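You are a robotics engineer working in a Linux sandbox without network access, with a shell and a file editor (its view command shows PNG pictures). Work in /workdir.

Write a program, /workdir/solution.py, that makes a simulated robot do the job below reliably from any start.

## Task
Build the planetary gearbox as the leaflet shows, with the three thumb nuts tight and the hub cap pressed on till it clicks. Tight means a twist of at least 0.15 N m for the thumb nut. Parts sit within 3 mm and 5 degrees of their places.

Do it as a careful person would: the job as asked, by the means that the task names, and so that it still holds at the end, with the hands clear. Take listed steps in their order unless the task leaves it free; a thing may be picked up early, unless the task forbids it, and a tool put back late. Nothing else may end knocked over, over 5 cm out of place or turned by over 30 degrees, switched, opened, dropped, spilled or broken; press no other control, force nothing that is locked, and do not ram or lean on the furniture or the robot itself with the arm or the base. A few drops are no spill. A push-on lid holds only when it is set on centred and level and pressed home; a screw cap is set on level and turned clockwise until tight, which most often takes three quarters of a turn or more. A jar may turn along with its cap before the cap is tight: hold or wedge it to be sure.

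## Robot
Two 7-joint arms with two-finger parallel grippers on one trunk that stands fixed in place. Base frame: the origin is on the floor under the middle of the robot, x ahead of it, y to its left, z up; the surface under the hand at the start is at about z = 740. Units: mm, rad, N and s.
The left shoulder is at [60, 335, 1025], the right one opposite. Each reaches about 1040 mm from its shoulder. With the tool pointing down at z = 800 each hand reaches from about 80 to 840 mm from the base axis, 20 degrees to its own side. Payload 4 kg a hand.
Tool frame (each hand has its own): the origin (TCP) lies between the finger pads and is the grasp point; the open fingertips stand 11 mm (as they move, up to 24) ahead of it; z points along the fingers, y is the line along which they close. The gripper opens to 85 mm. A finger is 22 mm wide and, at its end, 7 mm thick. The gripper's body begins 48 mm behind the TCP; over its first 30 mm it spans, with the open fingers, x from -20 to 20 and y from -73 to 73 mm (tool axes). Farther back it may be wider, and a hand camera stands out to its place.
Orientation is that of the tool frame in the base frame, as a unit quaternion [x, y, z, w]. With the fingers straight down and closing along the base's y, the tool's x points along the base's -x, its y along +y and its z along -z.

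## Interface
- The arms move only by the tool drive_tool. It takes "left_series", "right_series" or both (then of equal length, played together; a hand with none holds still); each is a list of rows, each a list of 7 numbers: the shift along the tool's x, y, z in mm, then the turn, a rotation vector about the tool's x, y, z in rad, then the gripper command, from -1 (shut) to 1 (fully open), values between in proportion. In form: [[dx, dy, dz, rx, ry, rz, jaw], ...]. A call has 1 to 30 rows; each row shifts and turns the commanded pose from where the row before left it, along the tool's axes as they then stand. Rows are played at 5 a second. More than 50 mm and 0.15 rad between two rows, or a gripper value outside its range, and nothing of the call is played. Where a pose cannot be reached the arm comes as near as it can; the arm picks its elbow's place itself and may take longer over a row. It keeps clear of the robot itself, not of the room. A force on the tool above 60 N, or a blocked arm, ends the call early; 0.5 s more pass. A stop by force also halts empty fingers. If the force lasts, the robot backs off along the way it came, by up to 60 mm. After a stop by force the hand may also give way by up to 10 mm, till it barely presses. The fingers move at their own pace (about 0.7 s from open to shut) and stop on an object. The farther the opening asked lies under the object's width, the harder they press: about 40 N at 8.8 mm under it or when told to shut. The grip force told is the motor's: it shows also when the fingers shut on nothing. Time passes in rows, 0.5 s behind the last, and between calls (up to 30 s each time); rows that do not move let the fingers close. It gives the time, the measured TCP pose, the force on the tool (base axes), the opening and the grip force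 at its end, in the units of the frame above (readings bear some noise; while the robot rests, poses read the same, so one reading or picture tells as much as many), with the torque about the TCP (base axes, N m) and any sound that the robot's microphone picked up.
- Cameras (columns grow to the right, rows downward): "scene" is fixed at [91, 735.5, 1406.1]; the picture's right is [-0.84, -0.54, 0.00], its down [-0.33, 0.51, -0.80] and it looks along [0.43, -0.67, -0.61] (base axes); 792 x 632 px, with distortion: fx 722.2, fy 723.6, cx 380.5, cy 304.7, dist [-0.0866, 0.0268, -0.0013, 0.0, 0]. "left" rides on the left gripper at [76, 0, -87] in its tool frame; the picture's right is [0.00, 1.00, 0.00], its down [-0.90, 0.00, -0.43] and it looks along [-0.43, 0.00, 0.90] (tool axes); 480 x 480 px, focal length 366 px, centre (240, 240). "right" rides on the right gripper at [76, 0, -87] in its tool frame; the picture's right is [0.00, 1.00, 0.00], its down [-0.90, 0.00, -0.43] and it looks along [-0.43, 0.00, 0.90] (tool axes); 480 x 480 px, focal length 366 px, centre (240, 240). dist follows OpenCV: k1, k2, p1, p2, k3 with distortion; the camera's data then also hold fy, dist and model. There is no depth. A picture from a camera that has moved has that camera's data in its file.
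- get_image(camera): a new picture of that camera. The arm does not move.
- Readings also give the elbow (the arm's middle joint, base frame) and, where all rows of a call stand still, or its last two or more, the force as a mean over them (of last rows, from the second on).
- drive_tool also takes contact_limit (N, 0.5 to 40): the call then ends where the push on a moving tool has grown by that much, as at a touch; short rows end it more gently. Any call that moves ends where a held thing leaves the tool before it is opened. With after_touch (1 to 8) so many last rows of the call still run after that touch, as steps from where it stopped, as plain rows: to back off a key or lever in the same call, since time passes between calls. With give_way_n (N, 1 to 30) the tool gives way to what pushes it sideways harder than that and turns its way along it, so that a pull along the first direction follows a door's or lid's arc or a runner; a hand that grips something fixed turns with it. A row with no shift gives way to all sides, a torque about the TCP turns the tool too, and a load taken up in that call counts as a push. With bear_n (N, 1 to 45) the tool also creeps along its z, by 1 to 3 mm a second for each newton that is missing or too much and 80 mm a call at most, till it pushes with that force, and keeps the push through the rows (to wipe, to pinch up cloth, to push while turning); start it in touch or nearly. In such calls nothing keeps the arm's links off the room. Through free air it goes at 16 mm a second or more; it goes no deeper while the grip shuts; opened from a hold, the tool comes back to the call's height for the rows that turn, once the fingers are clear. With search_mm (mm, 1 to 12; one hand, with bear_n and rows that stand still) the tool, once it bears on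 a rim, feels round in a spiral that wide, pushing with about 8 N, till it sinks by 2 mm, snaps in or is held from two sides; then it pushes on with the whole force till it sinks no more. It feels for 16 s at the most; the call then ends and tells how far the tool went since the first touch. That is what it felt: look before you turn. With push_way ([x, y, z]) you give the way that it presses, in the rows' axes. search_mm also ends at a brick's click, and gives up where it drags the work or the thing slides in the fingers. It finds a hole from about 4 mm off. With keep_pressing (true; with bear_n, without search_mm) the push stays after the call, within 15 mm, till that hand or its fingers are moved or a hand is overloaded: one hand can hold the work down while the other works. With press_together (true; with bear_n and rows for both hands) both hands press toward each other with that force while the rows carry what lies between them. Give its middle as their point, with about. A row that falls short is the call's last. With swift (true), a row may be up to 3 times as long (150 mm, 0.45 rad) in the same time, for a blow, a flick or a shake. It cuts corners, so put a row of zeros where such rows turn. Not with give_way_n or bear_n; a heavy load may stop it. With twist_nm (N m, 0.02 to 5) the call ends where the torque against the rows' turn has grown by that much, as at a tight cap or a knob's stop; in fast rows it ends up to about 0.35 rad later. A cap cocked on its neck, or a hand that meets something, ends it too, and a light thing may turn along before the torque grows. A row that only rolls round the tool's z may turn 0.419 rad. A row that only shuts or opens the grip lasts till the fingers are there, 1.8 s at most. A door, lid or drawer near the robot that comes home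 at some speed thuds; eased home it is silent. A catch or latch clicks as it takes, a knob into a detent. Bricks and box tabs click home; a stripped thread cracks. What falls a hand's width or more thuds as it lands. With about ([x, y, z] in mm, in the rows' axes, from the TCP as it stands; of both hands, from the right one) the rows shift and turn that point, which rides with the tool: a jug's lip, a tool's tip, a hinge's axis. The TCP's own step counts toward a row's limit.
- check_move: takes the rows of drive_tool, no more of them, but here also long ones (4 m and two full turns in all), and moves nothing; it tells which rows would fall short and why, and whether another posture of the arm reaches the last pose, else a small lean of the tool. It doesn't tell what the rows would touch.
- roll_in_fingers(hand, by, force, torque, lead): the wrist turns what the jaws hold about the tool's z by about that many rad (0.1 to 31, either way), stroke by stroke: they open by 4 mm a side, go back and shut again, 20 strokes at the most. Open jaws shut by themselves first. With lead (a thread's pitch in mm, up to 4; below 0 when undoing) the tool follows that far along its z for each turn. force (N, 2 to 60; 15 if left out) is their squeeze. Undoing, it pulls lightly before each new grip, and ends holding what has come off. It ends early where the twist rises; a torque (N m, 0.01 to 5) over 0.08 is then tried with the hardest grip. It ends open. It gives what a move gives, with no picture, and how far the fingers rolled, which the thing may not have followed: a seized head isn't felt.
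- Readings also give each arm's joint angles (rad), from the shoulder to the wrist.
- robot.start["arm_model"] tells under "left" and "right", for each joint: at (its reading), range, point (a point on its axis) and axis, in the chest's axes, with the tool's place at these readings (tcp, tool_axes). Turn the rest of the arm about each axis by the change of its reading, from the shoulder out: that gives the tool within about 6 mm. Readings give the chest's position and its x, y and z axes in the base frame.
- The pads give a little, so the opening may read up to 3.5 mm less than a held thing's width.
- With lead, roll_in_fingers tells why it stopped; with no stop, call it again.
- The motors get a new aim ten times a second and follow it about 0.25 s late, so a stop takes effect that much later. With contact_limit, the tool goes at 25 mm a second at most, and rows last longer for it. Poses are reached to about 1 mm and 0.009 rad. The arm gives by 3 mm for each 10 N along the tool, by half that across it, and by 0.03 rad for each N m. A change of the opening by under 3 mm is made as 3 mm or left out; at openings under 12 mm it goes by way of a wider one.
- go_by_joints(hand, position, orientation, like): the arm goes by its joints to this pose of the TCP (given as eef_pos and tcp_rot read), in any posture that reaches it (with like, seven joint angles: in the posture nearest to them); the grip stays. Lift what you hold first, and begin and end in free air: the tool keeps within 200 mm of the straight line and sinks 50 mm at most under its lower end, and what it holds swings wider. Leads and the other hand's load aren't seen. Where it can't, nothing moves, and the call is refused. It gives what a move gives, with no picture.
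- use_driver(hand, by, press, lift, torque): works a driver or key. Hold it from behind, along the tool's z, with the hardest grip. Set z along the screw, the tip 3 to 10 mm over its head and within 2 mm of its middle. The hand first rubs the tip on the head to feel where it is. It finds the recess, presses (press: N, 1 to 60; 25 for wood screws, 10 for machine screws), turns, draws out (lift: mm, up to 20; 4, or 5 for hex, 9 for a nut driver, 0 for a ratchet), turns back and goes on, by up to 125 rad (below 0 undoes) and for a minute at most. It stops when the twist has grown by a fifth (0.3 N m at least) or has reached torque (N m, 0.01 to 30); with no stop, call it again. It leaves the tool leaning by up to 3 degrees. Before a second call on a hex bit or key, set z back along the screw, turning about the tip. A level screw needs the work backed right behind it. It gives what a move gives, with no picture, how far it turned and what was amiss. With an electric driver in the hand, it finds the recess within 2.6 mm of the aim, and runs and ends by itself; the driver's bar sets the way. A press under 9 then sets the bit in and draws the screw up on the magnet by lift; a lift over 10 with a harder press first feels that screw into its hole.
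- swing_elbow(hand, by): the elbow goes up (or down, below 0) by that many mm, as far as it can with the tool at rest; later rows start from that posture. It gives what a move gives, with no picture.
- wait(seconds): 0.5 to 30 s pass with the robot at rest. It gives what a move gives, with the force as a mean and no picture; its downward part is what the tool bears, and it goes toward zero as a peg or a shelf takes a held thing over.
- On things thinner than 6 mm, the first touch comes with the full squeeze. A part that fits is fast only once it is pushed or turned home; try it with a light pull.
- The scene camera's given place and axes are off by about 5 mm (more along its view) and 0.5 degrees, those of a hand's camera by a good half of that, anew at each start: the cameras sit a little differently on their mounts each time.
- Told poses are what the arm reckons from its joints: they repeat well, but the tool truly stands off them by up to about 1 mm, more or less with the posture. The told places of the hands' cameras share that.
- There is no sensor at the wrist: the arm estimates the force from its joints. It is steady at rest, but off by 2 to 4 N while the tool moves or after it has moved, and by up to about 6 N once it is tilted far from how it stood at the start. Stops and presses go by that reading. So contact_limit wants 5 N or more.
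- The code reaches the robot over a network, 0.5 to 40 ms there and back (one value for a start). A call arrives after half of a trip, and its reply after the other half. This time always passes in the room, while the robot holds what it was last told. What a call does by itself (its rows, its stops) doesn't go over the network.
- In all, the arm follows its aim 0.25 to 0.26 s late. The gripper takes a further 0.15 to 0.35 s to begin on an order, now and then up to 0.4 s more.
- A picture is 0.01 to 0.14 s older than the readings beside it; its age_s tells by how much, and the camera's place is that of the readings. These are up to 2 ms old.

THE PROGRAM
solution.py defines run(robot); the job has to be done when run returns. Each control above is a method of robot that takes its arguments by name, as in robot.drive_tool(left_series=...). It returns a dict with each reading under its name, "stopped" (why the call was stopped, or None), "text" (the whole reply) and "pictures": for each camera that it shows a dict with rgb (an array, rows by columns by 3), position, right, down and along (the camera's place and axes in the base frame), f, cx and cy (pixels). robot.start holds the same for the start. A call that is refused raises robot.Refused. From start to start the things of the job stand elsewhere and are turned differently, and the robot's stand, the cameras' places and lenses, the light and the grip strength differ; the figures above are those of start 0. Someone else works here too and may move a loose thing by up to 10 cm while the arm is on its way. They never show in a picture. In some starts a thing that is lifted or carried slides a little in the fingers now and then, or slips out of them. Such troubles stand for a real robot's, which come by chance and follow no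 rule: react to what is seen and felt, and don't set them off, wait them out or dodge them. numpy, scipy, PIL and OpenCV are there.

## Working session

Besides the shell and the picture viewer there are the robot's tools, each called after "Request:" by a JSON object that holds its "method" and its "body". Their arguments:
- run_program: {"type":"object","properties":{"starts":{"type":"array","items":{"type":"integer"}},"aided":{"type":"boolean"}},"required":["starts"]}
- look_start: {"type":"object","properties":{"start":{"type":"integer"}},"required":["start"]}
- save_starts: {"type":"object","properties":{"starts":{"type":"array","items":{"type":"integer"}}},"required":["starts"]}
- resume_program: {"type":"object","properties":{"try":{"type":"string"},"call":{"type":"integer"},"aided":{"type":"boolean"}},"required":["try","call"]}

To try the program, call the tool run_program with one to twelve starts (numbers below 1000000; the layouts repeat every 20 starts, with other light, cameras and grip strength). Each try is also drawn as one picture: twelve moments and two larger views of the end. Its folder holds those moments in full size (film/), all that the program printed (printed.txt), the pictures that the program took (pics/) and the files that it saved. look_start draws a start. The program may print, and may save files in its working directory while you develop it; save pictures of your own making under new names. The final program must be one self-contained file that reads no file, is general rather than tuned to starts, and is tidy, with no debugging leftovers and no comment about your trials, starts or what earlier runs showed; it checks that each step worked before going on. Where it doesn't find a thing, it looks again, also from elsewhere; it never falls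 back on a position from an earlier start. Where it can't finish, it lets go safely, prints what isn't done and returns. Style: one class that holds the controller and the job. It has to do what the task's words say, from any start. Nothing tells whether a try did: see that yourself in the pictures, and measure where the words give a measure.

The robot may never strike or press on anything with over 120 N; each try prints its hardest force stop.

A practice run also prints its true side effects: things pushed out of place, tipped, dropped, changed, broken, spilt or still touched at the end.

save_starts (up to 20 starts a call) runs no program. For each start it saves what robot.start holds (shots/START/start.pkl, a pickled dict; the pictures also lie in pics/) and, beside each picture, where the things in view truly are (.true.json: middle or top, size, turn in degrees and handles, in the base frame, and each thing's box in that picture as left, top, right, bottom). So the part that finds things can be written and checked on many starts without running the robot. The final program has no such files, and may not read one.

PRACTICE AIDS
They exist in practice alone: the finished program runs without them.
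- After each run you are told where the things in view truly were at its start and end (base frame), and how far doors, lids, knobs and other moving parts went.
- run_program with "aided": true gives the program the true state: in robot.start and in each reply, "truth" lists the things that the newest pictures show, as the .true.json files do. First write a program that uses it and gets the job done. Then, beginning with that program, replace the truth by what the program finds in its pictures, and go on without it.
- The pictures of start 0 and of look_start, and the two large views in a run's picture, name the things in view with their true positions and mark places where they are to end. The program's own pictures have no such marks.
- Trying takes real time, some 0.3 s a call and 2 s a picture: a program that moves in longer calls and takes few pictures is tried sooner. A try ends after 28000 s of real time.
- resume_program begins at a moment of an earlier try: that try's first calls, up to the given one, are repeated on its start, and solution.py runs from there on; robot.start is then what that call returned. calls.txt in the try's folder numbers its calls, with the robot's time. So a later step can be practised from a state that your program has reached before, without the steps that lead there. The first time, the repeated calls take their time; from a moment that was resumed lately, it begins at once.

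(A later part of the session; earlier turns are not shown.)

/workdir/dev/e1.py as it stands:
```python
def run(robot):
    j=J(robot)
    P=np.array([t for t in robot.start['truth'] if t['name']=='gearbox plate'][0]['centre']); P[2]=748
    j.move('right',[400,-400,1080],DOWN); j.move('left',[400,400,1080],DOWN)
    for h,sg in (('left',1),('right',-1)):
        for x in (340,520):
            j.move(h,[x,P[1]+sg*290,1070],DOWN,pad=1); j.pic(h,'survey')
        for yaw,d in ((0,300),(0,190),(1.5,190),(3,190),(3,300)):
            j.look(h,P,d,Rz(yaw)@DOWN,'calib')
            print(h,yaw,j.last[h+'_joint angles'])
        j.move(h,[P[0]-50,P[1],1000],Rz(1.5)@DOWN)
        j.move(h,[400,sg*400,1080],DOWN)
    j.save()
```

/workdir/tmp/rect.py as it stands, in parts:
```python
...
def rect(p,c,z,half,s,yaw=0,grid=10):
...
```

View /workdir/tmp/a.png

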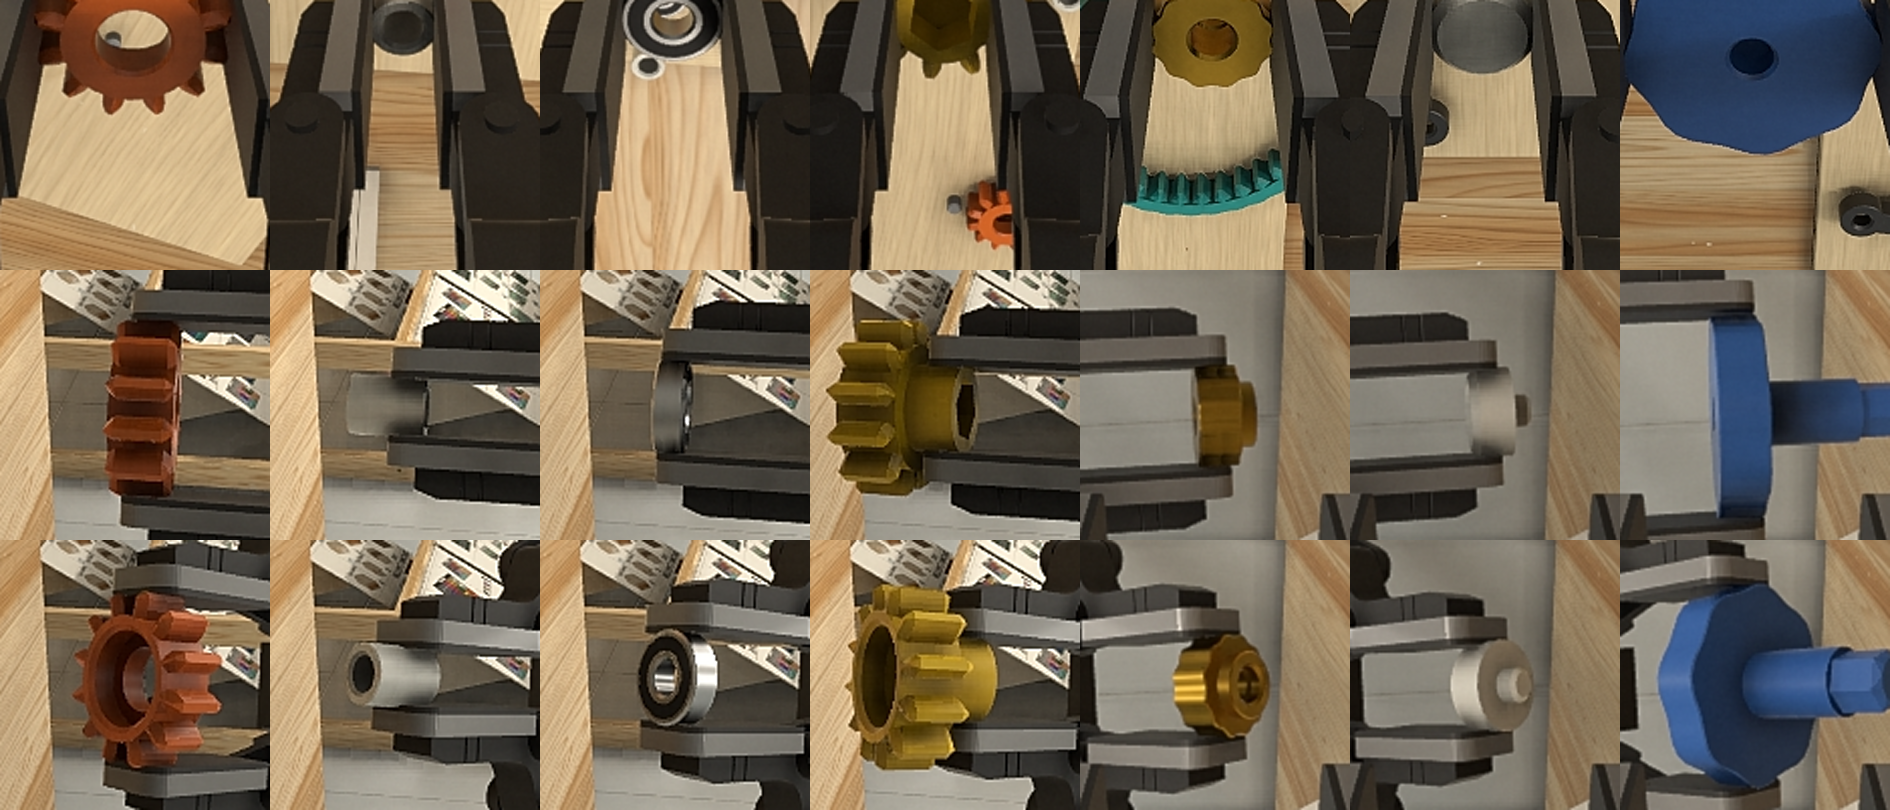

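```bash
cd /workdir
python3 - <<'EOF'
import pickle,numpy as np
L=pickle.load(open('runs/008_start4/log.pkl','rb'))
for p in L:
    if p['tag'].endswith(('pre','empty','held')): print(p['tag'],p['hand'],p['q'])
EOF
cat > dev/a_head.py <<'EOF'
"""Builds the planetary gearbox of the leaflet with two arms and their hand cameras.

Lengths are in mm and angles in rad. A pose is a 4 x 4 matrix. A part's own frame has its
origin in the middle of its foot and z along its axis, as it stands in the gearbox.
"""
from collections import namedtuple
from types import SimpleNamespace

import cv2
import numpy as np
from scipy.optimize import least_squares
from scipy.spatial.transform import Rotation

EOF
cat > dev/b_geom.py <<'EOF'
    # ------------------------------------------------------------------ geometry

    @staticmethod
    def pose(shift=(0, 0, 0), turn=(0, 0, 0)):
        """The pose with this origin and this rotation (a vector or a matrix)."""
        turn = np.asarray(turn, float)
        out = np.eye(4)
        out[:3, :3] = turn if turn.ndim == 2 else cv2.Rodrigues(turn)[0]
        out[:3, 3] = shift
        return out

    @classmethod
    def spin(cls, angle):
        return cls.pose(turn=(0, 0, angle))

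    @staticmethod
    def rotvec(matrix):
        return Rotation.from_matrix(matrix[:3, :3]).as_rotvec()

    @staticmethod
    def carry(pose, points):
        return np.asarray(points, float) @ pose[:3, :3].T + pose[:3, 3]

    @staticmethod
    def wrap(angle, period=2 * np.pi):
        return (angle + period / 2) % period - period / 2

    @staticmethod
    def tilt(pose):
        return np.arccos(np.clip(pose[2, 2], -1, 1))

    @staticmethod
    def yaw(pose):
        return np.arctan2(pose[1, 0] - pose[0, 1], pose[0, 0] + pose[1, 1])

    @staticmethod
    def polygon(outline):
        """The corners of a radius or of a Lobed outline."""
        if isinstance(outline, Lobed):
            angle = np.radians([a + 360 * k / outline.count
                                for k in range(outline.count) for a, _ in outline.corners])
            radius = np.tile([r for _, r in outline.corners], outline.count)
        else:
            angle, radius = np.linspace(0, 2 * np.pi, 72, endpoint=False), outline
        return np.c_[radius * np.cos(angle), radius * np.sin(angle)]

    @classmethod
    def along_outline(cls, outline, gap):
        """Evenly spaced points on an outline, and its direction there."""
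        corners = cls.polygon(outline)
        sides = np.roll(corners, -1, 0) - corners
        length = np.linalg.norm(sides, axis=1)
        ends = np.cumsum(length)
        count = max(12, int(ends[-1] / gap))
        at = (np.arange(count) + 0.5) * ends[-1] / count
        k = np.searchsorted(ends, at)
        way = sides[k] / length[k, None]
        return corners[k] + way * (at - ends[k] + length[k])[:, None], way

    @classmethod
    def radii(cls, outline):
        """An outline's radius for each whole degree from -180 to 180."""
        points, _ = cls.along_outline(outline or 1e-3, 0.1)
        return np.interp(np.arange(-180, 181), np.degrees(np.arctan2(points[:, 1], points[:, 0])),
                         np.linalg.norm(points, axis=1), period=360)

    @classmethod
    def model(cls, shape):
        """What the camera can see of a shape: points on its edges, and its solids."""
        rims = [Rim(z, outline, s.x, s.y) for s in shape.solids for outline in (s.outer, s.inner)
                for z, key in ((s.foot, "f"), (s.top, "t")) if outline and key in s.edges]
        points, ways = [], []
        for rim in rims + list(shape.rims):
            xy, way = cls.along_outline(rim.outline, shape.gap)
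            points.append(np.c_[xy + (rim.x, rim.y), np.full(len(xy), rim.z)])
            ways.append(np.c_[way, np.zeros(len(xy))])
        hulls = []
        for s in shape.solids:
            xy = cls.along_outline(s.outer, 4.0)[0] + (s.x, s.y)
            hulls.append(np.vstack([np.c_[xy, np.full(len(xy), z)] for z in (s.foot, s.top)]))
        height = max(s.top for s in shape.solids)
        return SimpleNamespace(
            shape=shape, points=np.vstack(points), ways=np.vstack(ways), hulls=hulls,
            tables=[(s, cls.radii(s.outer), cls.radii(s.inner)) for s in shape.solids],
            height=height, middle=np.array([0, 0, height / 2]),
            radius=max(np.linalg.norm(h[:, :2], axis=1).max() for h in hulls))

EOF
cat > dev/c_fit.py <<'EOF'
    # ------------------------------------------------------------------ fitting shapes to pictures

    def make_view(self, hand, picture, tool, width):
        """A picture with the hand's state, its colour slopes and its hues."""
        rgb = cv2.GaussianBlur(picture["rgb"].astype(np.float32), (0, 0), 0.7)
        mixed = rgb @ np.float32([[1 / 3, 0.8, 0.4], [1 / 3, -0.8, 0.4], [1 / 3, 0, -0.8]])
        level = cv2.GaussianBlur(mixed[..., 0], (0, 0), 3)[..., None] + 40
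        slopes = [cv2.Scharr(mixed, cv2.CV_32F, *way) / (32 * level) for way in ((1, 0), (0, 1))]
        logs = np.log(rgb + 6)
        return SimpleNamespace(
            hand=hand, tool=tool, width=width, focal=picture["f"], slopes=slopes, light=mixed[..., 0],
            centre=np.array([picture["cx"], picture["cy"]]) - 0.5, hue=logs[..., :2] - logs[..., 1:])

    def camera(self, view):
        return view.tool @ self.mount[view.hand]

    def project(self, view, points):
        camera = self.camera(view)
        local = (points - camera[:3, 3]) @ camera[:3, :3]
        return view.centre + view.focal * local[..., :2] / np.maximum(local[..., 2:], 1.0)

    def ray(self, view, pixel):
        """The camera's place and the unit direction through a pixel."""
        camera = self.camera(view)
        way = camera[:3, :3] @ np.r_[(pixel - view.centre) / view.focal, 1]
        return camera[:3, 3], way / np.linalg.norm(way)

    def on_level(self, view, pixel, z):
        eye, way = self.ray(view, pixel)
        return eye + way * (z - eye[2]) / way[2]

    @staticmethod
    def tip(width):
        """How far the fingertips stand ahead of the TCP at this opening."""
        return float(np.interp(width, *FINGER_REACH))

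    def finger_boxes(self, width):
        """Low and high corners of boxes round the finger on the tool's +y side."""
        tip, half = self.tip(width), width / 2
        return [((-11, half, tip - 38), (11, half + 7, tip)),
                ((-9, half + 7, tip - 38), (9, half + 13, tip - 7)),
                ((-19, max(half - 6, 0), -80), (19, max(half + 30, 45), tip - 36))]

    def behind_fingers(self, view, points, margin):
        to_tool = np.linalg.inv(view.tool)
        eye = self.mount[view.hand][:3, 3]
        way = self.carry(to_tool, points) - eye + 1e-9
        hidden = np.zeros(len(points), bool)
        for low, high in self.finger_boxes(view.width):
            for side in ((1, 1, 1), (1, -1, 1)):
                a = ((np.array(low) - margin) * side - eye) / way
                b = ((np.array(high) + margin) * side - eye) / way
                hidden |= np.minimum(a, b).max(1) < np.minimum(np.maximum(a, b).min(1), 1)
        return hidden

    @staticmethod
    def behind_solids(model, points, eye):
        """Which points a shape hides from the eye, all in the shape's frame."""
        way = eye - points
        way = way / np.linalg.norm(way, axis=1, keepdims=True) + 1e-9
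        hidden = np.zeros(len(points), bool)
        flat = (way[:, :2] ** 2).sum(1)
        for solid, outer, inner in model.tables:
            offset = points[:, :2] - (solid.x, solid.y)
            nearest = -(offset * way[:, :2]).sum(1) / flat
            half = np.sqrt(np.maximum(nearest ** 2 - ((offset ** 2).sum(1) - outer.max() ** 2) / flat, 0))
            levels = (np.array([[solid.foot + 0.1], [solid.top - 0.1]]) - points[:, 2]) / way[:, 2]
            first = np.maximum(np.maximum(levels.min(0), nearest - half), 0.4)
            last = np.minimum(levels.max(0), nearest + half)
            k = np.flatnonzero((last > first) & ~hidden)
            at = first[k, None] + (last - first)[k, None] * np.linspace(0, 1, 7)
            x, y = offset[k, :1] + way[k, :1] * at, offset[k, 1:] + way[k, 1:2] * at
            radius, degree = np.hypot(x, y), (np.degrees(np.arctan2(y, x)) + 180.5).astype(int)
            hidden[k] = ((radius < outer[degree] - 0.12) & (radius > inner[degree] + 0.12)).any(1)
        return hidden

    def visible_edges(self, model, pose, view, others):
        """Edge points and directions, in the shape's frame, that this view should show."""
        eye = self.camera(view)[:3, 3]
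        own_eye = self.carry(np.linalg.inv(pose), eye)
        points, ways = [model.points], [model.ways]
        for solid, outer, _ in model.tables:
            to_eye = own_eye[:2] - (solid.x, solid.y)
            radius = np.percentile(outer, 85)
            if "s" in solid.edges and np.linalg.norm(to_eye) > 1.5 * radius:
                z = np.arange(solid.foot + 0.5, solid.top, model.shape.gap)
                for side in (-1, 1):
                    angle = np.arctan2(to_eye[1], to_eye[0]) + side * np.arccos(radius / np.linalg.norm(to_eye))
                    foot = (solid.x + radius * np.cos(angle), solid.y + radius * np.sin(angle), 0)
                    points.append(foot + np.outer(z, UP))
                    ways.append(np.tile(UP, (len(z), 1)))
        points, ways = np.vstack(points), np.vstack(ways)
        world = self.carry(pose, points)
        pixels = self.project(view, world)
        seen = ((pixels > 4) & (pixels < 2 * view.centre - 4)).all(1)
        seen &= ~self.behind_solids(model, points, own_eye) & ~self.behind_fingers(view, world, 0.5)
        for name, at in others:
            back = np.linalg.inv(at)
            seen &= ~self.behind_solids(self.models[name], self.carry(back, world), self.carry(back, eye))
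        return points[seen], ways[seen]

    def match_edges(self, view, points, ways, reach):
        """For each edge point the way across the edge in the picture, how many pixels that way
        the picture's edge lies, and how well that is supported (0 to 1)."""
        pixels = self.project(view, points)
        along = self.project(view, points + 0.1 * ways) - pixels
        along /= np.linalg.norm(along, axis=1, keepdims=True) + 1e-9
        across = along[:, ::-1] * (1, -1)
        step = 0.5 if reach < 3 else 1.0
        offsets = np.arange(-round(2 * reach / step) - 1, round(2 * reach / step) + 2) * step
        grid = (pixels[:, None] + across[:, None] * offsets[:, None]).astype(np.float32)
        dx, dy = (cv2.remap(slope, grid, None, cv2.INTER_CUBIC) for slope in view.slopes)
        nx, ny = across[:, None, :1].astype(np.float32), across[:, None, 1:].astype(np.float32)
        slope = np.sqrt(((dx * nx + dy * ny) ** 2).sum(2))
        askew = np.sqrt(((dy * nx - dx * ny) ** 2).sum(2))[:, 1:-1]
        before, peak, after = slope[:, :-2], slope[:, 1:-1], slope[:, 2:]
        found = offsets[1:-1] + step * 0.5 * (after - before) / np.maximum(2 * peak - before - after, 1e-6)
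        strength = np.maximum(peak - askew, 0) * ((peak >= before) & (peak > after))
        support = strength / (strength + FAINT_EDGE) * np.exp(-0.5 * (found / reach) ** 2)
        best = np.arange(len(pixels)), support.argmax(1)
        return pixels, across, np.where(support[best] > 0, found[best], 0), support[best]

    def fit(self, name, pose, views, slack, reaches=(5, 3, 2, 1.5, 1, 1), others=(), frame=None):
        """Moves a shape till its edges lie on those of the pictures.

        slack is how far the given pose may be off: three shifts and three turns, in the axes of
        frame. Returns the pose, the mean support of its edges and the number of edge points.
        """
        model, start = self.models[name], pose
        axes = np.eye(3) if frame is None else frame[:3, :3]
        stiffness = np.diag(1 / np.square(slack))
        support = np.zeros(0)
        for turn, reach in enumerate(tuple(reaches) + (1,)):
            if turn % 2 == 0:
                edges = [(view, *self.visible_edges(model, pose, view, others)) for view in views]
            middle = self.carry(pose, model.middle)
            rows, misses, supports = [], [], []
            for view, points, ways in edges:
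                if len(points):
                    world, camera = self.carry(pose, points), self.camera(view)
                    pixels, across, miss, weight = self.match_edges(view, world, ways @ pose[:3, :3].T, reach)
                    lean = ((pixels - view.centre) * across).sum(1) / view.focal
                    depth = (world - camera[:3, 3]) @ camera[:3, 2]
                    pull = np.c_[across, -lean] @ camera[:3, :3].T * (view.focal / depth)[:, None]
                    rows.append(np.c_[pull @ axes, np.cross(world - middle, pull) @ axes])
                    misses.append(miss)
                    supports.append(weight)
            if not rows:
                return Fit(start, 0.0, 0)
            rows, misses, support = np.vstack(rows), np.concatenate(misses), np.concatenate(supports)
            if turn == len(reaches):
                break
            gone = np.r_[(middle - self.carry(start, model.middle)) @ axes, self.rotvec(pose @ np.linalg.inv(start)) @ axes]
            weighted = rows.T * support / (reach + 1) ** 2
            change = np.linalg.solve(weighted @ rows + stiffness, weighted @ misses - stiffness @ gone)
            pose = self.pose(middle + axes @ change[:3], axes @ change[3:]) @ self.pose(-middle) @ pose
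        return Fit(pose, float(support.mean()), len(support))

EOF
cat > dev/a_const.py <<'EOF'
Lobed = namedtuple("Lobed", "count corners")  # corners of one lobe as (degrees, radius)
# edges: which of a solid's edges show in pictures: foot, top, sides
Solid = namedtuple("Solid", "foot top outer inner edges x y", defaults=(0, "fts", 0, 0))
Rim = namedtuple("Rim", "z outline x y", defaults=(0, 0))
Shape = namedtuple("Shape", "colour fold solids rims gap", defaults=((), 1.0))
Fit = namedtuple("Fit", "pose support count")

UP = np.array([0.0, 0.0, 1.0])
TABLE = 740.0
FAINT_EDGE = 0.03
FINGER_REACH = ((0, 21, 34, 51, 68, 85), (24.2, 24.2, 23.2, 20.7, 17.0, 11.0))
CAMERA_PLACE = (76.3, 0.0, -87.2)
CAMERA_AXES = ((0, -0.9024, -0.4309), (1, 0, 0), (0, -0.4309, 0.9024))

PINS = [(36 * np.cos(a), 36 * np.sin(a)) for a in np.radians([90, 210, 330])]
SCREWS = [(x, y) for x in (-65, 65) for y in (-65, 65)]
SHAPES = {
    "plate": Shape("grey", 1, [Solid(0, 8, Lobed(4, [(-41.5, 104.1), (41.5, 104.1), (43.5, 105.6), (46.5, 105.6)]), 0, "t")]
                   + [Solid(8, 52, 4, 0, "s", x, y) for x, y in PINS],
                   [Rim(9, 66), Rim(9, 58.5)] + [Rim(8, 4, x, y) for x, y in SCREWS], 2.0),
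}


class GearboxBuilder:
    """The controller of both arms and the job."""

EOF
cat > dev/vis.py <<'EOF'
import sys,pickle,numpy as np,cv2,glob
np.set_printoptions(suppress=True,linewidth=200,precision=2)
import os; os.chdir('/workdir')
src=''.join(open(f).read() for f in ['dev/a_head.py','dev/a_const.py']+sorted(glob.glob('dev/[b-y]_*.py')))
open('tmp/built.py','w').write(src); sys.path.insert(0,'/workdir/tmp')
from built import *
import built
G=GearboxBuilder
def blank():
    g=G.__new__(G); g.models={n:G.model(s) for n,s in SHAPES.items()}
    g.nominal=G.pose(CAMERA_PLACE,Rotation.from_matrix(CAMERA_AXES).as_matrix()); g.mount={h:g.nominal.copy() for h in ('left','right')}; g.wood={}
    return g
def view(g,p):
    R=Rotation.from_matrix(np.array([p['right'],p['down'],p['along']]).T).as_matrix()@g.nominal[:3,:3].T
    v=g.make_view(p['hand'],p,G.pose(p['tcp'][0],R),p['width']); v.rgb=p['rgb']; v.tag=p['tag']; return v
def load(g,run): return [view(g,p) for p in pickle.load(open(f'runs/{run}/log.pkl','rb'))]
def draw(g,v,items,size=400,half=None,others=(),dots=True):
    n,P=items[0]; m=g.models[n]; c=g.project(v,g.carry(P,m.middle))
    if half is None:
        half=np.abs(g.project(v,g.carry(P,np.vstack(m.hulls)))-c).max()*1.25
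    s=size/2/half; A=np.array([[s,0,size/2-s*c[0]],[0,s,size/2-s*c[1]]])
    im=cv2.warpAffine(v.rgb,A,(size,size),flags=cv2.INTER_CUBIC)
    for n,P in items if dots else []:
        pts,w=g.visible_edges(g.models[n],P,v,others)
        for q in g.project(v,g.carry(P,pts)):
            q=A@[q[0],q[1],1]; cv2.circle(im,(int(round(q[0]*8)),int(round(q[1]*8))),6,(255,0,255),-1,cv2.LINE_AA,3)
    return im
def label(im,t):
    cv2.putText(im,t,(2,12),0,.42,(0,0,0),3); cv2.putText(im,t,(2,12),0,.42,(255,255,255),1); return im
def show(ims,cols,out='tmp/a.png'):
    ims=list(ims)
    while len(ims)%cols: ims.append(ims[0]*0)
    cv2.imwrite(out,np.vstack([np.hstack(ims[i:i+cols]) for i in range(0,len(ims),cols)])[:,:,::-1])
EOF
cat > tmp/t1.py <<'EOF'
sys_path=__import__('sys').path.insert(0,'/workdir/dev')
from vis import *
import time
g=blank(); V=load(g,'007_start8'); ims=[]
for v in V[3:6]+V[10:11]:
    t=time.time(); f=g.fit('plate',G.pose((531,33,740),(0,0,np.radians(-108))),[v],[6,6,6,.01,.01,.03],(12,8,5,3,2,1.5,1,1,1))
    print(f.pose[:3,3],np.degrees(G.yaw(f.pose)),np.degrees(G.tilt(f.pose)),f[1:],time.time()-t); ims.append(draw(g,v,[('plate',f.pose)],800,170))
show(ims[1::2],2)
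EOF
python3 tmp/t1.py
```

```text
empty right [-0.764, 1.848, -1.58, 1.908, 0.716, 0.489, 2.686]
planet_pre left [-0.051, 0.602, -0.623, 2.143, 0.635, 0.586, 1.758]
planet_held left [-0.201, 0.459, -0.805, 2.053, 0.454, 0.812, 1.922]
spacer_pre left [-0.169, 0.756, -0.775, 1.862, 0.714, 0.826, 2.164]
spacer_held left [-0.236, 0.656, -0.878, 1.792, 0.599, 0.984, 2.257]
bearing_pre left [-0.049, 0.45, -0.433, 2.346, 0.461, 0.421, 0.801]
bearing_held left [-0.237, 0.269, -0.628, 2.25, 0.25, 0.684, 1.002]
sun_pre left [-0.499, 0.466, -0.86, 2.491, 0.834, 0.473, 2.063]
sun_held left [-0.883, 0.325, -1.255, 2.384, 0.478, 0.709, 2.416]
empty left [-0.763, 1.815, -1.539, 1.904, 0.606, 0.464, 2.791]
nut_pre right [-0.386, 0.682, -1.108, 2.398, 1.051, 0.709, 1.595]
nut_held right [-0.618, 0.564, -1.401, 2.299, 0.742, 0.895, 1.861]
cap_pre right [-0.908, 0.89, -1.227, 2.15, 1.087, 0.97, 2.169]
cap_held right [-1.002, 0.789, -1.393, 2.07, 0.895, 1.107, 2.309]
wheel_pre right [-1.489, 0.955, -1.456, 2.281, 1.133, 1.108, 2.489]
wheel_held right [-1.566, 0.881, -1.602, 2.21, 0.972, 1.206, 2.599]
[533.    33.12 743.79] -107.66699222903658 0.40919505581125865 (0.6366649336893458, 824) 0.028788089752197266
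[530.8   34.4  743.57] -107.69792564658225 0.25539409827426335 (0.6634745487087326, 819) 0.030625104904174805
[529.59  32.34 743.76] -107.69496294803587 0.23705004336861732 (0.6360193092020338, 807) 0.025462627410888672
[531.58  33.48 737.35] -107.89765772752148 0.23520549544024613 (0.5914331204251423, 829) 0.032361745834350586
```

View /workdir/tmp/a.png

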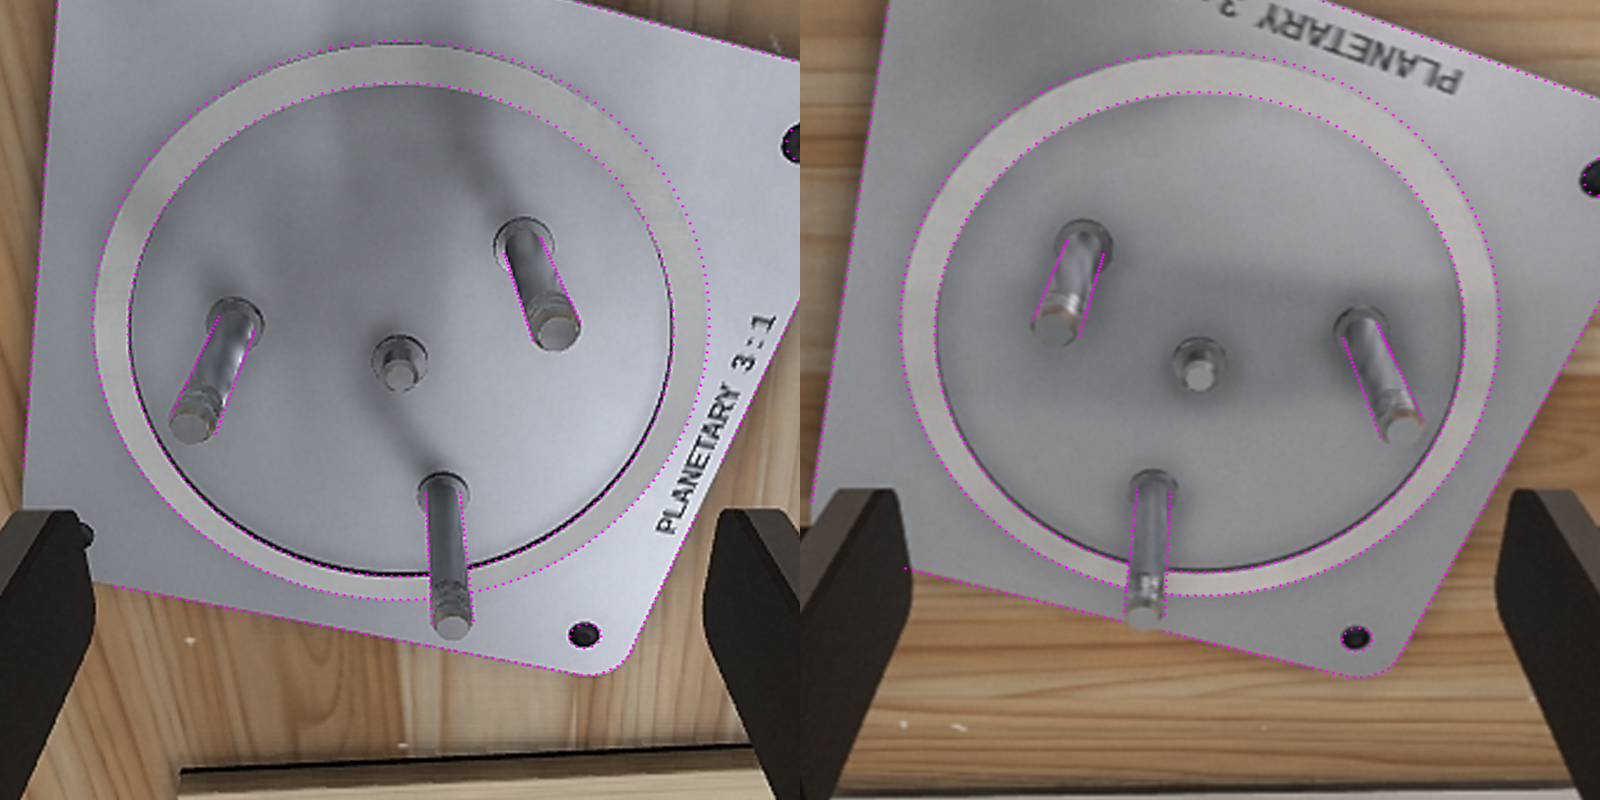

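```bash
cd /workdir; cat > tmp/t2.py <<'EOF'
__import__('sys').path.insert(0,'/workdir/dev')
from vis import *
g=blank(); data=[]
for run,c,y in (('007_start8',(531,33),-108),('007_start1',(607,94),-86),('007_start3',(647,-23),-83),('007_start13',(435,45),-83)):
    V=load(g,run)
    for v in V[3:6]+V[10:12]:
        f=g.fit('plate',G.pose((*c,740),(0,0,np.radians(y))),[v],[6,6,6,.01,.01,.03],(12,8,5,3,2,1.5,1,1,1)); data.append([v,f.pose])
def mk(p):
    pins=[(p['pr'] * np.cos(a), p['pr'] * np.sin(a)) for a in np.radians([90, 210, 330])]
    h=78
    cs=[(h,h-p['cr'])]+[(h-p['cr']+p['cr']*np.cos(a),h-p['cr']+p['cr']*np.sin(a)) for a in np.radians([30,60,90])]
    out=Lobed(4,[(np.degrees(np.arctan2(y,x)),np.hypot(x,y)) for x,y in cs])
    return Shape('grey',1,[Solid(0,8,out,0,'t')]+[Solid(8,50,p['pw'],0,'s',x,y) for x,y in pins],
      [Rim(p['zo'],p['ro']),Rim(p['zi'],p['ri'])]+[Rim(p['zs'],p['rs'],x*p['s'],y*p['s']) for x in(-1,1) for y in (-1,1)]+[Rim(p['zb'],p['rb'],x,y) for x,y in pins+[(0,0)]]+[Rim(p['zt'],p['rt'],x,y) for x,y in pins]+[Rim(p['zc'],p['rt'])],2.)
p=dict(pr=36,cr=9,pw=3.9,zo=9,ro=66,zi=9,ri=58.5,zs=8,rs=4,s=65,zb=9,rb=5.75,zt=52,rt=3,zc=16)
def ev(p,refit=False):
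    g.models['plate']=G.model(mk(p)); t=0
    for d in data:
        f=g.fit('plate',d[1],[d[0]],[6,6,6,.01,.01,.03],(1,1) if refit else ()); t+=f.support
        if refit: d[1]=f.pose
    return t/len(data)
for st in (.6,.3,.3,.15,.15):
    best=ev(p,True)
    for k in p:
        for sg in (1,-1):
            while True:
                q=dict(p); q[k]+=sg*st; e=ev(q)
                if e>best: best,p=e,q
                else: break
    print(round(best,4),{k:round(v,2) for k,v in p.items()})
EOF
time python3 tmp/t2.py
```

```text
0.6299 {'pr': 36, 'cr': 9.6, 'pw': 3.9, 'zo': 9, 'ro': 65.4, 'zi': 9.6, 'ri': 58.5, 'zs': 7.4, 'rs': 4, 's': 65, 'zb': 10.2, 'rb': 5.75, 'zt': 52, 'rt': 3, 'zc': 16}
0.6552 {'pr': 36, 'cr': 9.6, 'pw': 3.9, 'zo': 9.6, 'ro': 65.4, 'zi': 9.3, 'ri': 58.5, 'zs': 7.4, 'rs': 4, 's': 65, 'zb': 10.2, 'rb': 5.75, 'zt': 52, 'rt': 3, 'zc': 16}
0.656 {'pr': 36, 'cr': 9.6, 'pw': 3.9, 'zo': 9.9, 'ro': 65.4, 'zi': 9.3, 'ri': 58.5, 'zs': 7.4, 'rs': 4, 's': 65, 'zb': 10.2, 'rb': 6.05, 'zt': 52, 'rt': 3, 'zc': 16}
0.673 {'pr': 36.15, 'cr': 9.6, 'pw': 3.9, 'zo': 9.9, 'ro': 65.25, 'zi': 9.45, 'ri': 58.35, 'zs': 7.4, 'rs': 4, 's': 65, 'zb': 7.8, 'rb': 6.2, 'zt': 52, 'rt': 3, 'zc': 16}
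0.6801 {'pr': 36.15, 'cr': 9.75, 'pw': 3.75, 'zo': 10.05, 'ro': 65.25, 'zi': 9.75, 'ri': 58.2, 'zs': 7.4, 'rs': 4, 's': 65, 'zb': 8.1, 'rb': 6.2, 'zt': 52, 'rt': 3, 'zc': 16}
real	0m14.835s
user	0m14.517s
sys	0m0.447s
```

```bash
cd /workdir; cat >> dev/vis.py <<'EOF'
def refine(g,name,data,slack=(3,3,3,.05,.05,.1),fix=(),iters=4,reach=1.2):
    """data: list of (views,pose). prints dr,dz per rim (joint least squares)."""
    m=g.models[name]; sh=m.shape
    rims=[Rim(z,o,s.x,s.y) for s in sh.solids for o in (s.outer,s.inner) for z,k in ((s.foot,'f'),(s.top,'t')) if o and k in s.edges]+list(sh.rims)
    keys=[]; ids=[]
    for r in rims:
        k=(round(r.z,2),round(float(np.linalg.norm(g.polygon(r.outline),axis=1).max()),2))
        if k not in keys: keys.append(k)
        ids+=[keys.index(k)]*len(g.along_outline(r.outline,sh.gap)[0])
    ids=np.array(ids); K=len(keys); base=m.points.copy(); nrm=np.c_[m.ways[:,1],-m.ways[:,0],0*m.ways[:,0]]; x=np.zeros(2*K)
    vis=[]
    for views,P in data:
        vv=[]
        for v in views:
            pts,_=g.visible_edges(m,P,v,()); S=set(map(tuple,pts)); vv.append(np.array([tuple(p) in S for p in base]))
        vis.append(vv)
    poses=[P for _,P in data]
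    for it in range(iters):
        H=np.eye(2*K)/1.0**2; b=-x/1.0**2; sup=np.zeros(K); cnt=np.zeros(K); sol=[]
        for k,c in fix: H[2*k+c,2*k+c]+=1e6
        pts=base+nrm*x[2*ids,None]+np.outer(x[2*ids+1],UP)
        for (views,_),P,vv in zip(data,poses,vis):
            A=[];B=[];e=[];w=[]
            for v,s in zip(views,vv):
                if not s.any(): continue
                W=g.carry(P,pts[s]); cam=g.camera(v); px,ac,miss,wt=g.match_edges(v,W,m.ways[s]@P[:3,:3].T,reach)
                pull=np.c_[ac,-((px-v.centre)*ac).sum(1)/v.focal]@cam[:3,:3].T*(v.focal/((W-cam[:3,3])@cam[:3,2]))[:,None]
                A.append(np.c_[pull,np.cross(W-P[:3,3],pull)]); Bi=np.zeros((len(W),2*K)); i=np.arange(len(W))
                Bi[i,2*ids[s]]=(pull*(nrm[s]@P[:3,:3].T)).sum(1); Bi[i,2*ids[s]+1]=pull@P[:3,2]; B.append(Bi); e.append(miss); w.append(wt)
                np.add.at(sup,ids[s],wt); np.add.at(cnt,ids[s],1)
            A,B,e,w=np.vstack(A),np.vstack(B),np.concatenate(e),np.concatenate(w)
            Hi=np.linalg.inv(A.T*w@A+np.diag(1/np.square(slack))); AB=A.T*w@B
            H+=B.T*w@B-AB.T@Hi@AB; b+=B.T*w@e-AB.T@Hi@(A.T*w@e); sol.append((Hi,A.T*w@e,AB))
        dx=np.linalg.solve(H,b); x+=dx
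        for i,(Hi,ae,AB) in enumerate(sol):
            c=Hi@(ae-AB@dx); o=poses[i][:3,3]; poses[i]=g.pose(o+c[:3],c[3:])@g.pose(-o)@poses[i]
    print(name)
    for k,key in enumerate(keys): print(f'  {k}: z {key[0]} -> {key[0]+x[2*k+1]:.2f}   r {key[1]} -> {key[1]+x[2*k]:.2f}   support {sup[k]/max(cnt[k],1):.2f} n {int(cnt[k])}')
    return poses
EOF
python3 - <<'EOF'
s=open('/workdir/tmp/t2.py').read()
s=s[:s.index('def ev(')]+'''
p.update(cr=10,zo=10,ro=65.2,zi=10,ri=58.2,zb=9,rb=6,zs=7.6,zc=17)
g.models['plate']=G.model(mk(p))
D=[([v],g.fit('plate',P,[v],[6,6,6,.01,.01,.03],(2,1,1,1)).pose) for v,P in data]
refine(g,'plate',D,fix=[(0,0),(0,1)],iters=8)
show([draw(g,D[i][0][0],[('plate',D[i][1])],900,110,dots=False) for i in (1,11)],2)
'''
open('/workdir/tmp/t2.py','w').write(s)
EOF
python3 tmp/t2.py
```

```text
plate
  0: z 8 -> 8.00   r 105.86 -> 105.86   support 0.81 n 5509
  1: z 10 -> 10.37   r 65.2 -> 65.16   support 0.63 n 3977
  2: z 10 -> 10.25   r 58.2 -> 58.14   support 0.76 n 3496
  3: z 7.6 -> 7.31   r 4.0 -> 4.30   support 0.49 n 519
  4: z 9 -> 8.92   r 6.0 -> 6.33   support 0.59 n 1192
  5: z 52 -> 52.43   r 3.0 -> 2.99   support 0.58 n 720
  6: z 17 -> 16.54   r 3.0 -> 2.78   support 0.62 n 240
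```

View /workdir/tmp/a.png

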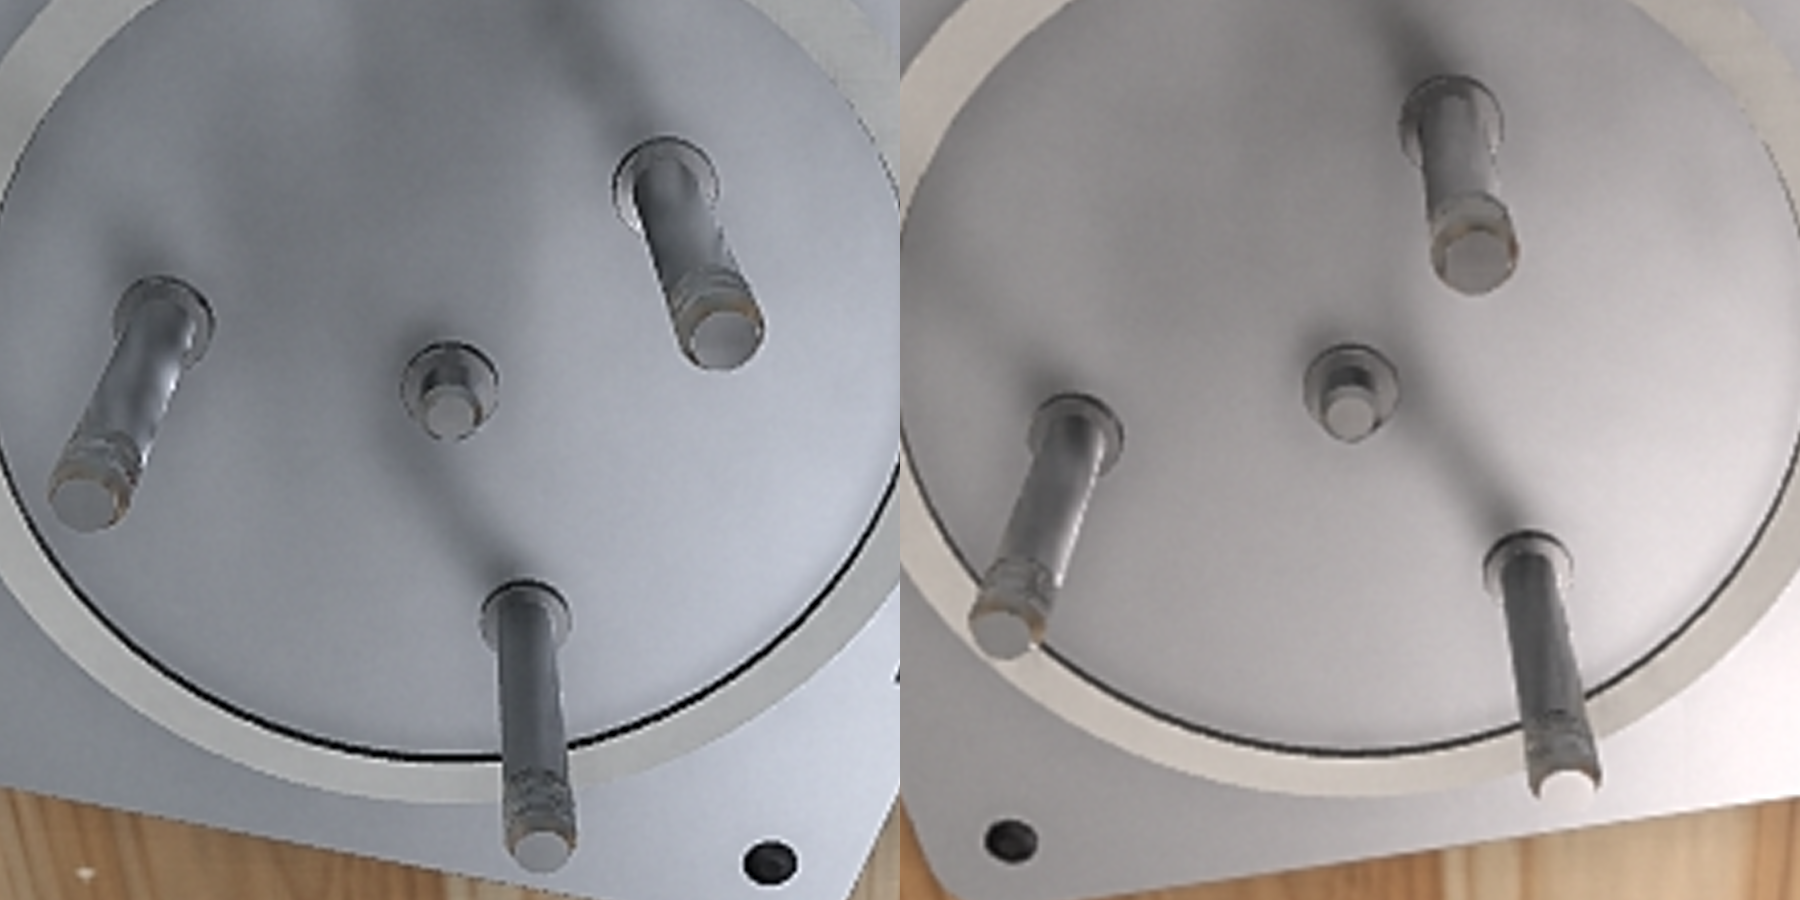

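```bash
cd /workdir; python3 - <<'EOF'
import pickle,numpy as np,cv2,json,sys
sys.path.insert(0,'tmp'); from rect import rect
L=pickle.load(open('runs/008_start4/log.pkl','rb'))
D={p['tag']:p for p in L}
def crop(p,cx,cy,hw,S=450): return cv2.resize(p['rgb'][cy-hw:cy+hw,cx-hw:cx+hw],(S,S),interpolation=cv2.INTER_CUBIC)[:,:,::-1]
r1=[crop(D['planet_side'],245,245,50),crop(D['nut_side'],245,245,40),crop(D['cap_side'],245,245,40),crop(D['wheel_side'],280,245,65)]
def old(n):
    p=json.load(open(f'runs/004_start0/pics/{n}.json')); p={k:np.array(v) for k,v in p.items()}; p['rgb']=cv2.imread(f'runs/004_start0/pics/{n}.png')[:,:,::-1].copy(); return p
r2=[rect(D['planet_pre'],(380,193),762,25,9,0,5),rect(old('023_left'),(451,378),774,25,9,0,5),rect(old('030_right'),(540,-175),763,37.5,6,0,5),rect(D['wheel_pre'],(302,-496),787,30,7.5,0,5)]
cv2.imwrite('tmp/a.png',np.vstack([np.hstack(r1),np.hstack([cv2.resize(r,(450,450)) for r in r2])]))
EOF
```

```text
(no output)
```

View /workdir/tmp/a.png

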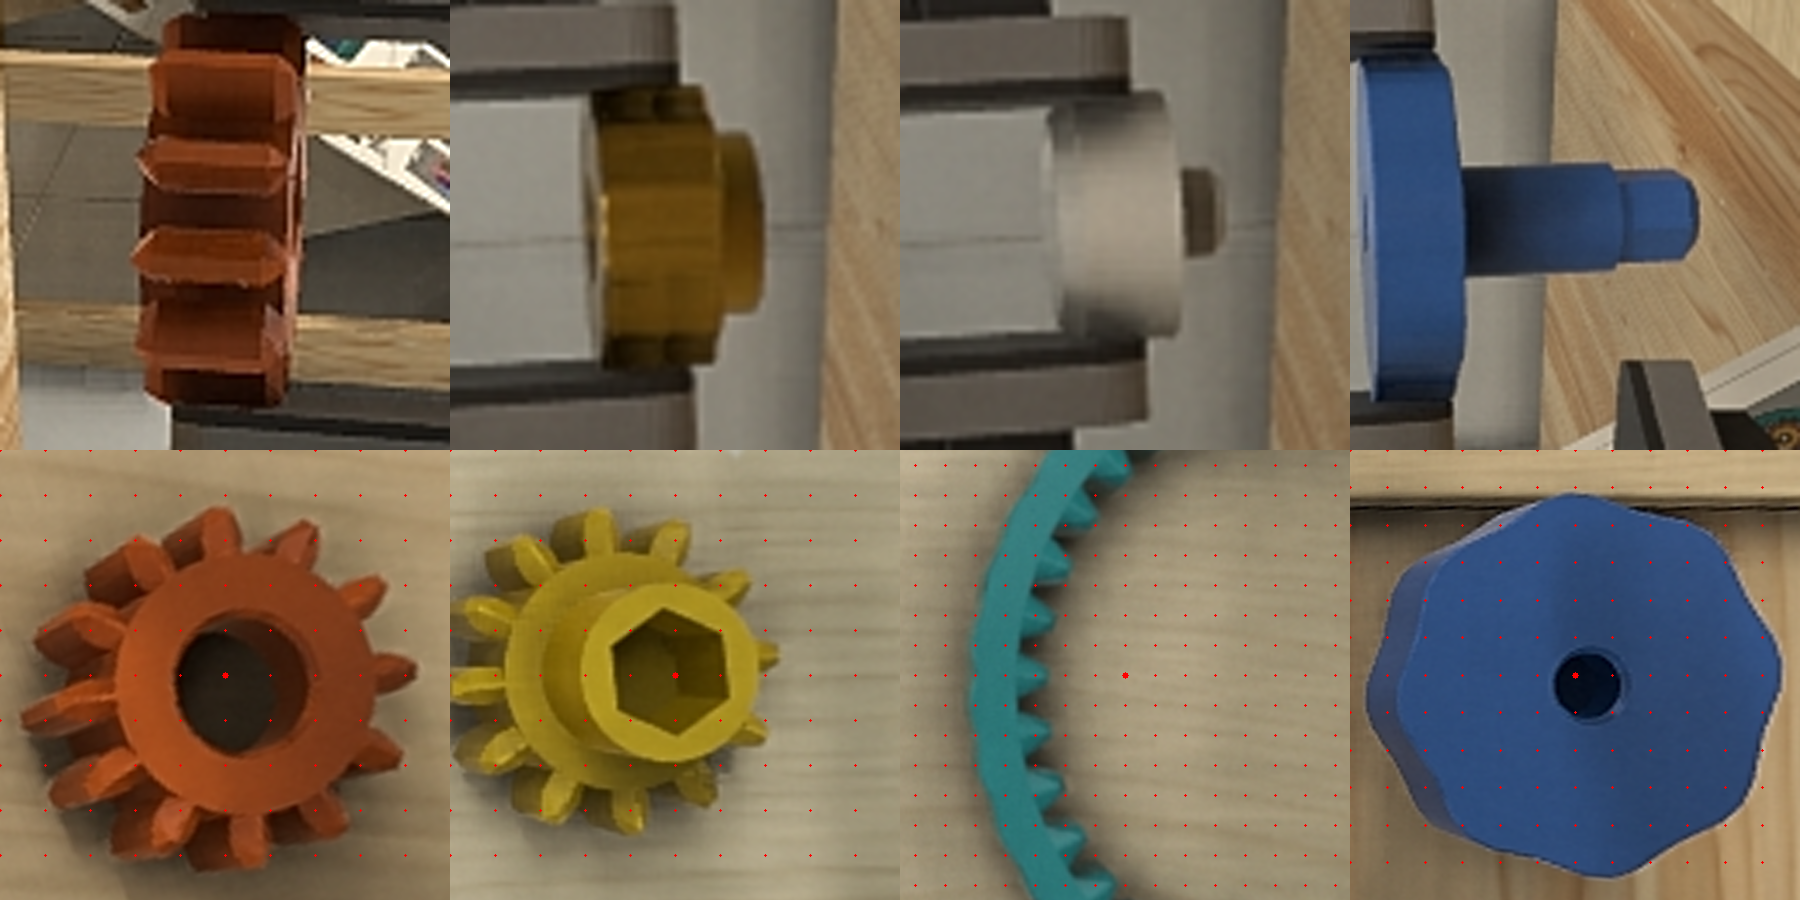

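```bash
cd /workdir
mv dev/e1.py dev/E1.py; mv dev/e2.py dev/E2.py
cat > tmp/t3.py <<'EOF'
__import__('sys').path.insert(0,'/workdir/dev')
from vis import *
import json
g=blank(); S={}
for s in range(20):
    d=pickle.load(open(f'shots/{s}/start.pkl','rb'))
    for h in ('left','right'):
        p=dict(d['pictures'][h],hand=h,tcp=(d[h+'_eef_pos'],None),width=85,tag=''); v=view(g,p)
        ok=(v.light>50)&(v.hue[...,1]>.1)&(v.hue[...,0]>0); wood=np.median(v.hue[ok],axis=0); wl=np.median(v.light[ok])
        S.setdefault('wood',[]).append([*wood,wl])
        S.setdefault('wood99',[]).append([*(np.percentile(v.hue[ok][(v.hue[ok][:,1]<.9)],99,axis=0)-wood),1])
        for t in json.load(open(f'shots/{s}/pics/000_{h}.true.json'))['things']:
            if 'box' not in t or t['tilt']>5: continue
            r={'planet gear':11,'sun gear':8.5,'ring gear':61,'hand wheel':15,'thumb nut':8,'spider plate':13,'gear spacer':5.6,'gearbox plate':70,'ball bearing':7.8}[t['name']]
            z=748 if 'box plate' in t['name'] else t['foot_top_z'][1]
            a=np.linspace(0,6.28,24); P=np.c_[t['centre'][0]+r*np.cos(a),t['centre'][1]+r*np.sin(a),a*0+z]; q=g.project(v,P).round().astype(int)
            if q.min()<0 or q.max()>479 or g.behind_fingers(v,P,3).any(): continue
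            hu=v.hue[q[:,1],q[:,0]]-wood; li=v.light[q[:,1],q[:,0]]/wl
            k=np.argsort(-np.linalg.norm(hu,axis=1))[:12]
            S.setdefault(t['name'],[]).append([*np.median(hu[k],axis=0),np.median(li[k])])
for k,x in S.items(): x=np.array(x); print(k,len(x),'min',x.min(0),'med',np.median(x,0),'max',x.max(0))
EOF
python3 tmp/t3.py
```

```text
wood 40 min [  0.04   0.16 116.9 ] med [  0.12   0.22 141.48] max [  0.17   0.28 171.3 ]
wood99 40 min [0.14 0.18 1.  ] med [0.27 0.26 1.  ] max [0.53 0.4  1.  ]
ball bearing 51 min [-0.15 -0.26  0.3 ] med [-0.13 -0.23  0.6 ] max [-0.11 -0.21  1.08]
gear spacer 48 min [-0.13 -0.19  0.61] med [-0.12 -0.17  1.08] max [-0.04 -0.1   1.3 ]
planet gear 48 min [0.48 0.28 0.35] med [0.52 0.39 0.78] max [0.71 0.72 0.92]
sun gear 12 min [0.04 0.71 0.43] med [0.08 1.   0.68] max [0.18 1.82 0.96]
ring gear 17 min [-1.02 -0.22  0.66] med [-0.96 -0.21  0.71] max [-0.84 -0.2   0.76]
spider plate 17 min [-0.16 -0.25  0.32] med [-0.14 -0.24  0.45] max [-0.12 -0.23  0.59]
hand wheel 5 min [-0.62 -0.73  0.66] med [-0.58 -0.72  0.69] max [-0.56 -0.71  0.7 ]
thumb nut 7 min [0.08 0.72 0.89] med [0.1  0.76 1.02] max [0.12 0.82 1.05]
gearbox plate 10 min [-0.16 -0.24  0.89] med [-0.14 -0.23  1.08] max [-0.13 -0.21  1.24]
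```

```bash
cd /workdir; python3 - <<'EOF'
import pickle,numpy as np,cv2,json,sys
sys.path.insert(0,'tmp'); from rect import rect
from scipy.spatial.transform import Rotation as Rot
ims=[]
for s in (5,14):
    d=pickle.load(open(f'shots/{s}/start.pkl','rb')); p=d['pictures']['scene']; h='left' if s==14 else 'right'
    R=Rot.from_quat(d[h+'_tcp_rot']).as_matrix(); t=np.array(d[h+'_eef_pos'])
    X,Z=np.meshgrid(np.arange(-120,130,.5),np.arange(-260,40,.5)); P=t+np.dstack([X,0*X,Z])@R.T-p['position']
    L=np.dstack([P@p['right'],P@p['down'],P@p['along']]); K=np.array([[p['f'],0,p['cx']],[0,p['fy'],p['cy']],[0,0,1]])
    q=cv2.projectPoints(L.reshape(-1,3),np.zeros(3),np.zeros(3),K,p['dist'])[0].reshape(*X.shape,2).astype('f4')
    im=cv2.remap(p['rgb'],q,None,cv2.INTER_CUBIC)[:,:,::-1].copy()
    for x in range(-120,130,20):
        for z in range(-260,40,20): cv2.circle(im,((x+120)*2,(z+260)*2),4 if x==z==0 else 1,(0,0,255),-1)
    ims.append(im)
L=pickle.load(open('runs/007_start8/log.pkl','rb'))
ims.append(rect(L[7],(460,-230),749,200,1.5,0,20))
cv2.imwrite('tmp/a.png',np.hstack(ims))
EOF
```

```text
(no output)
```

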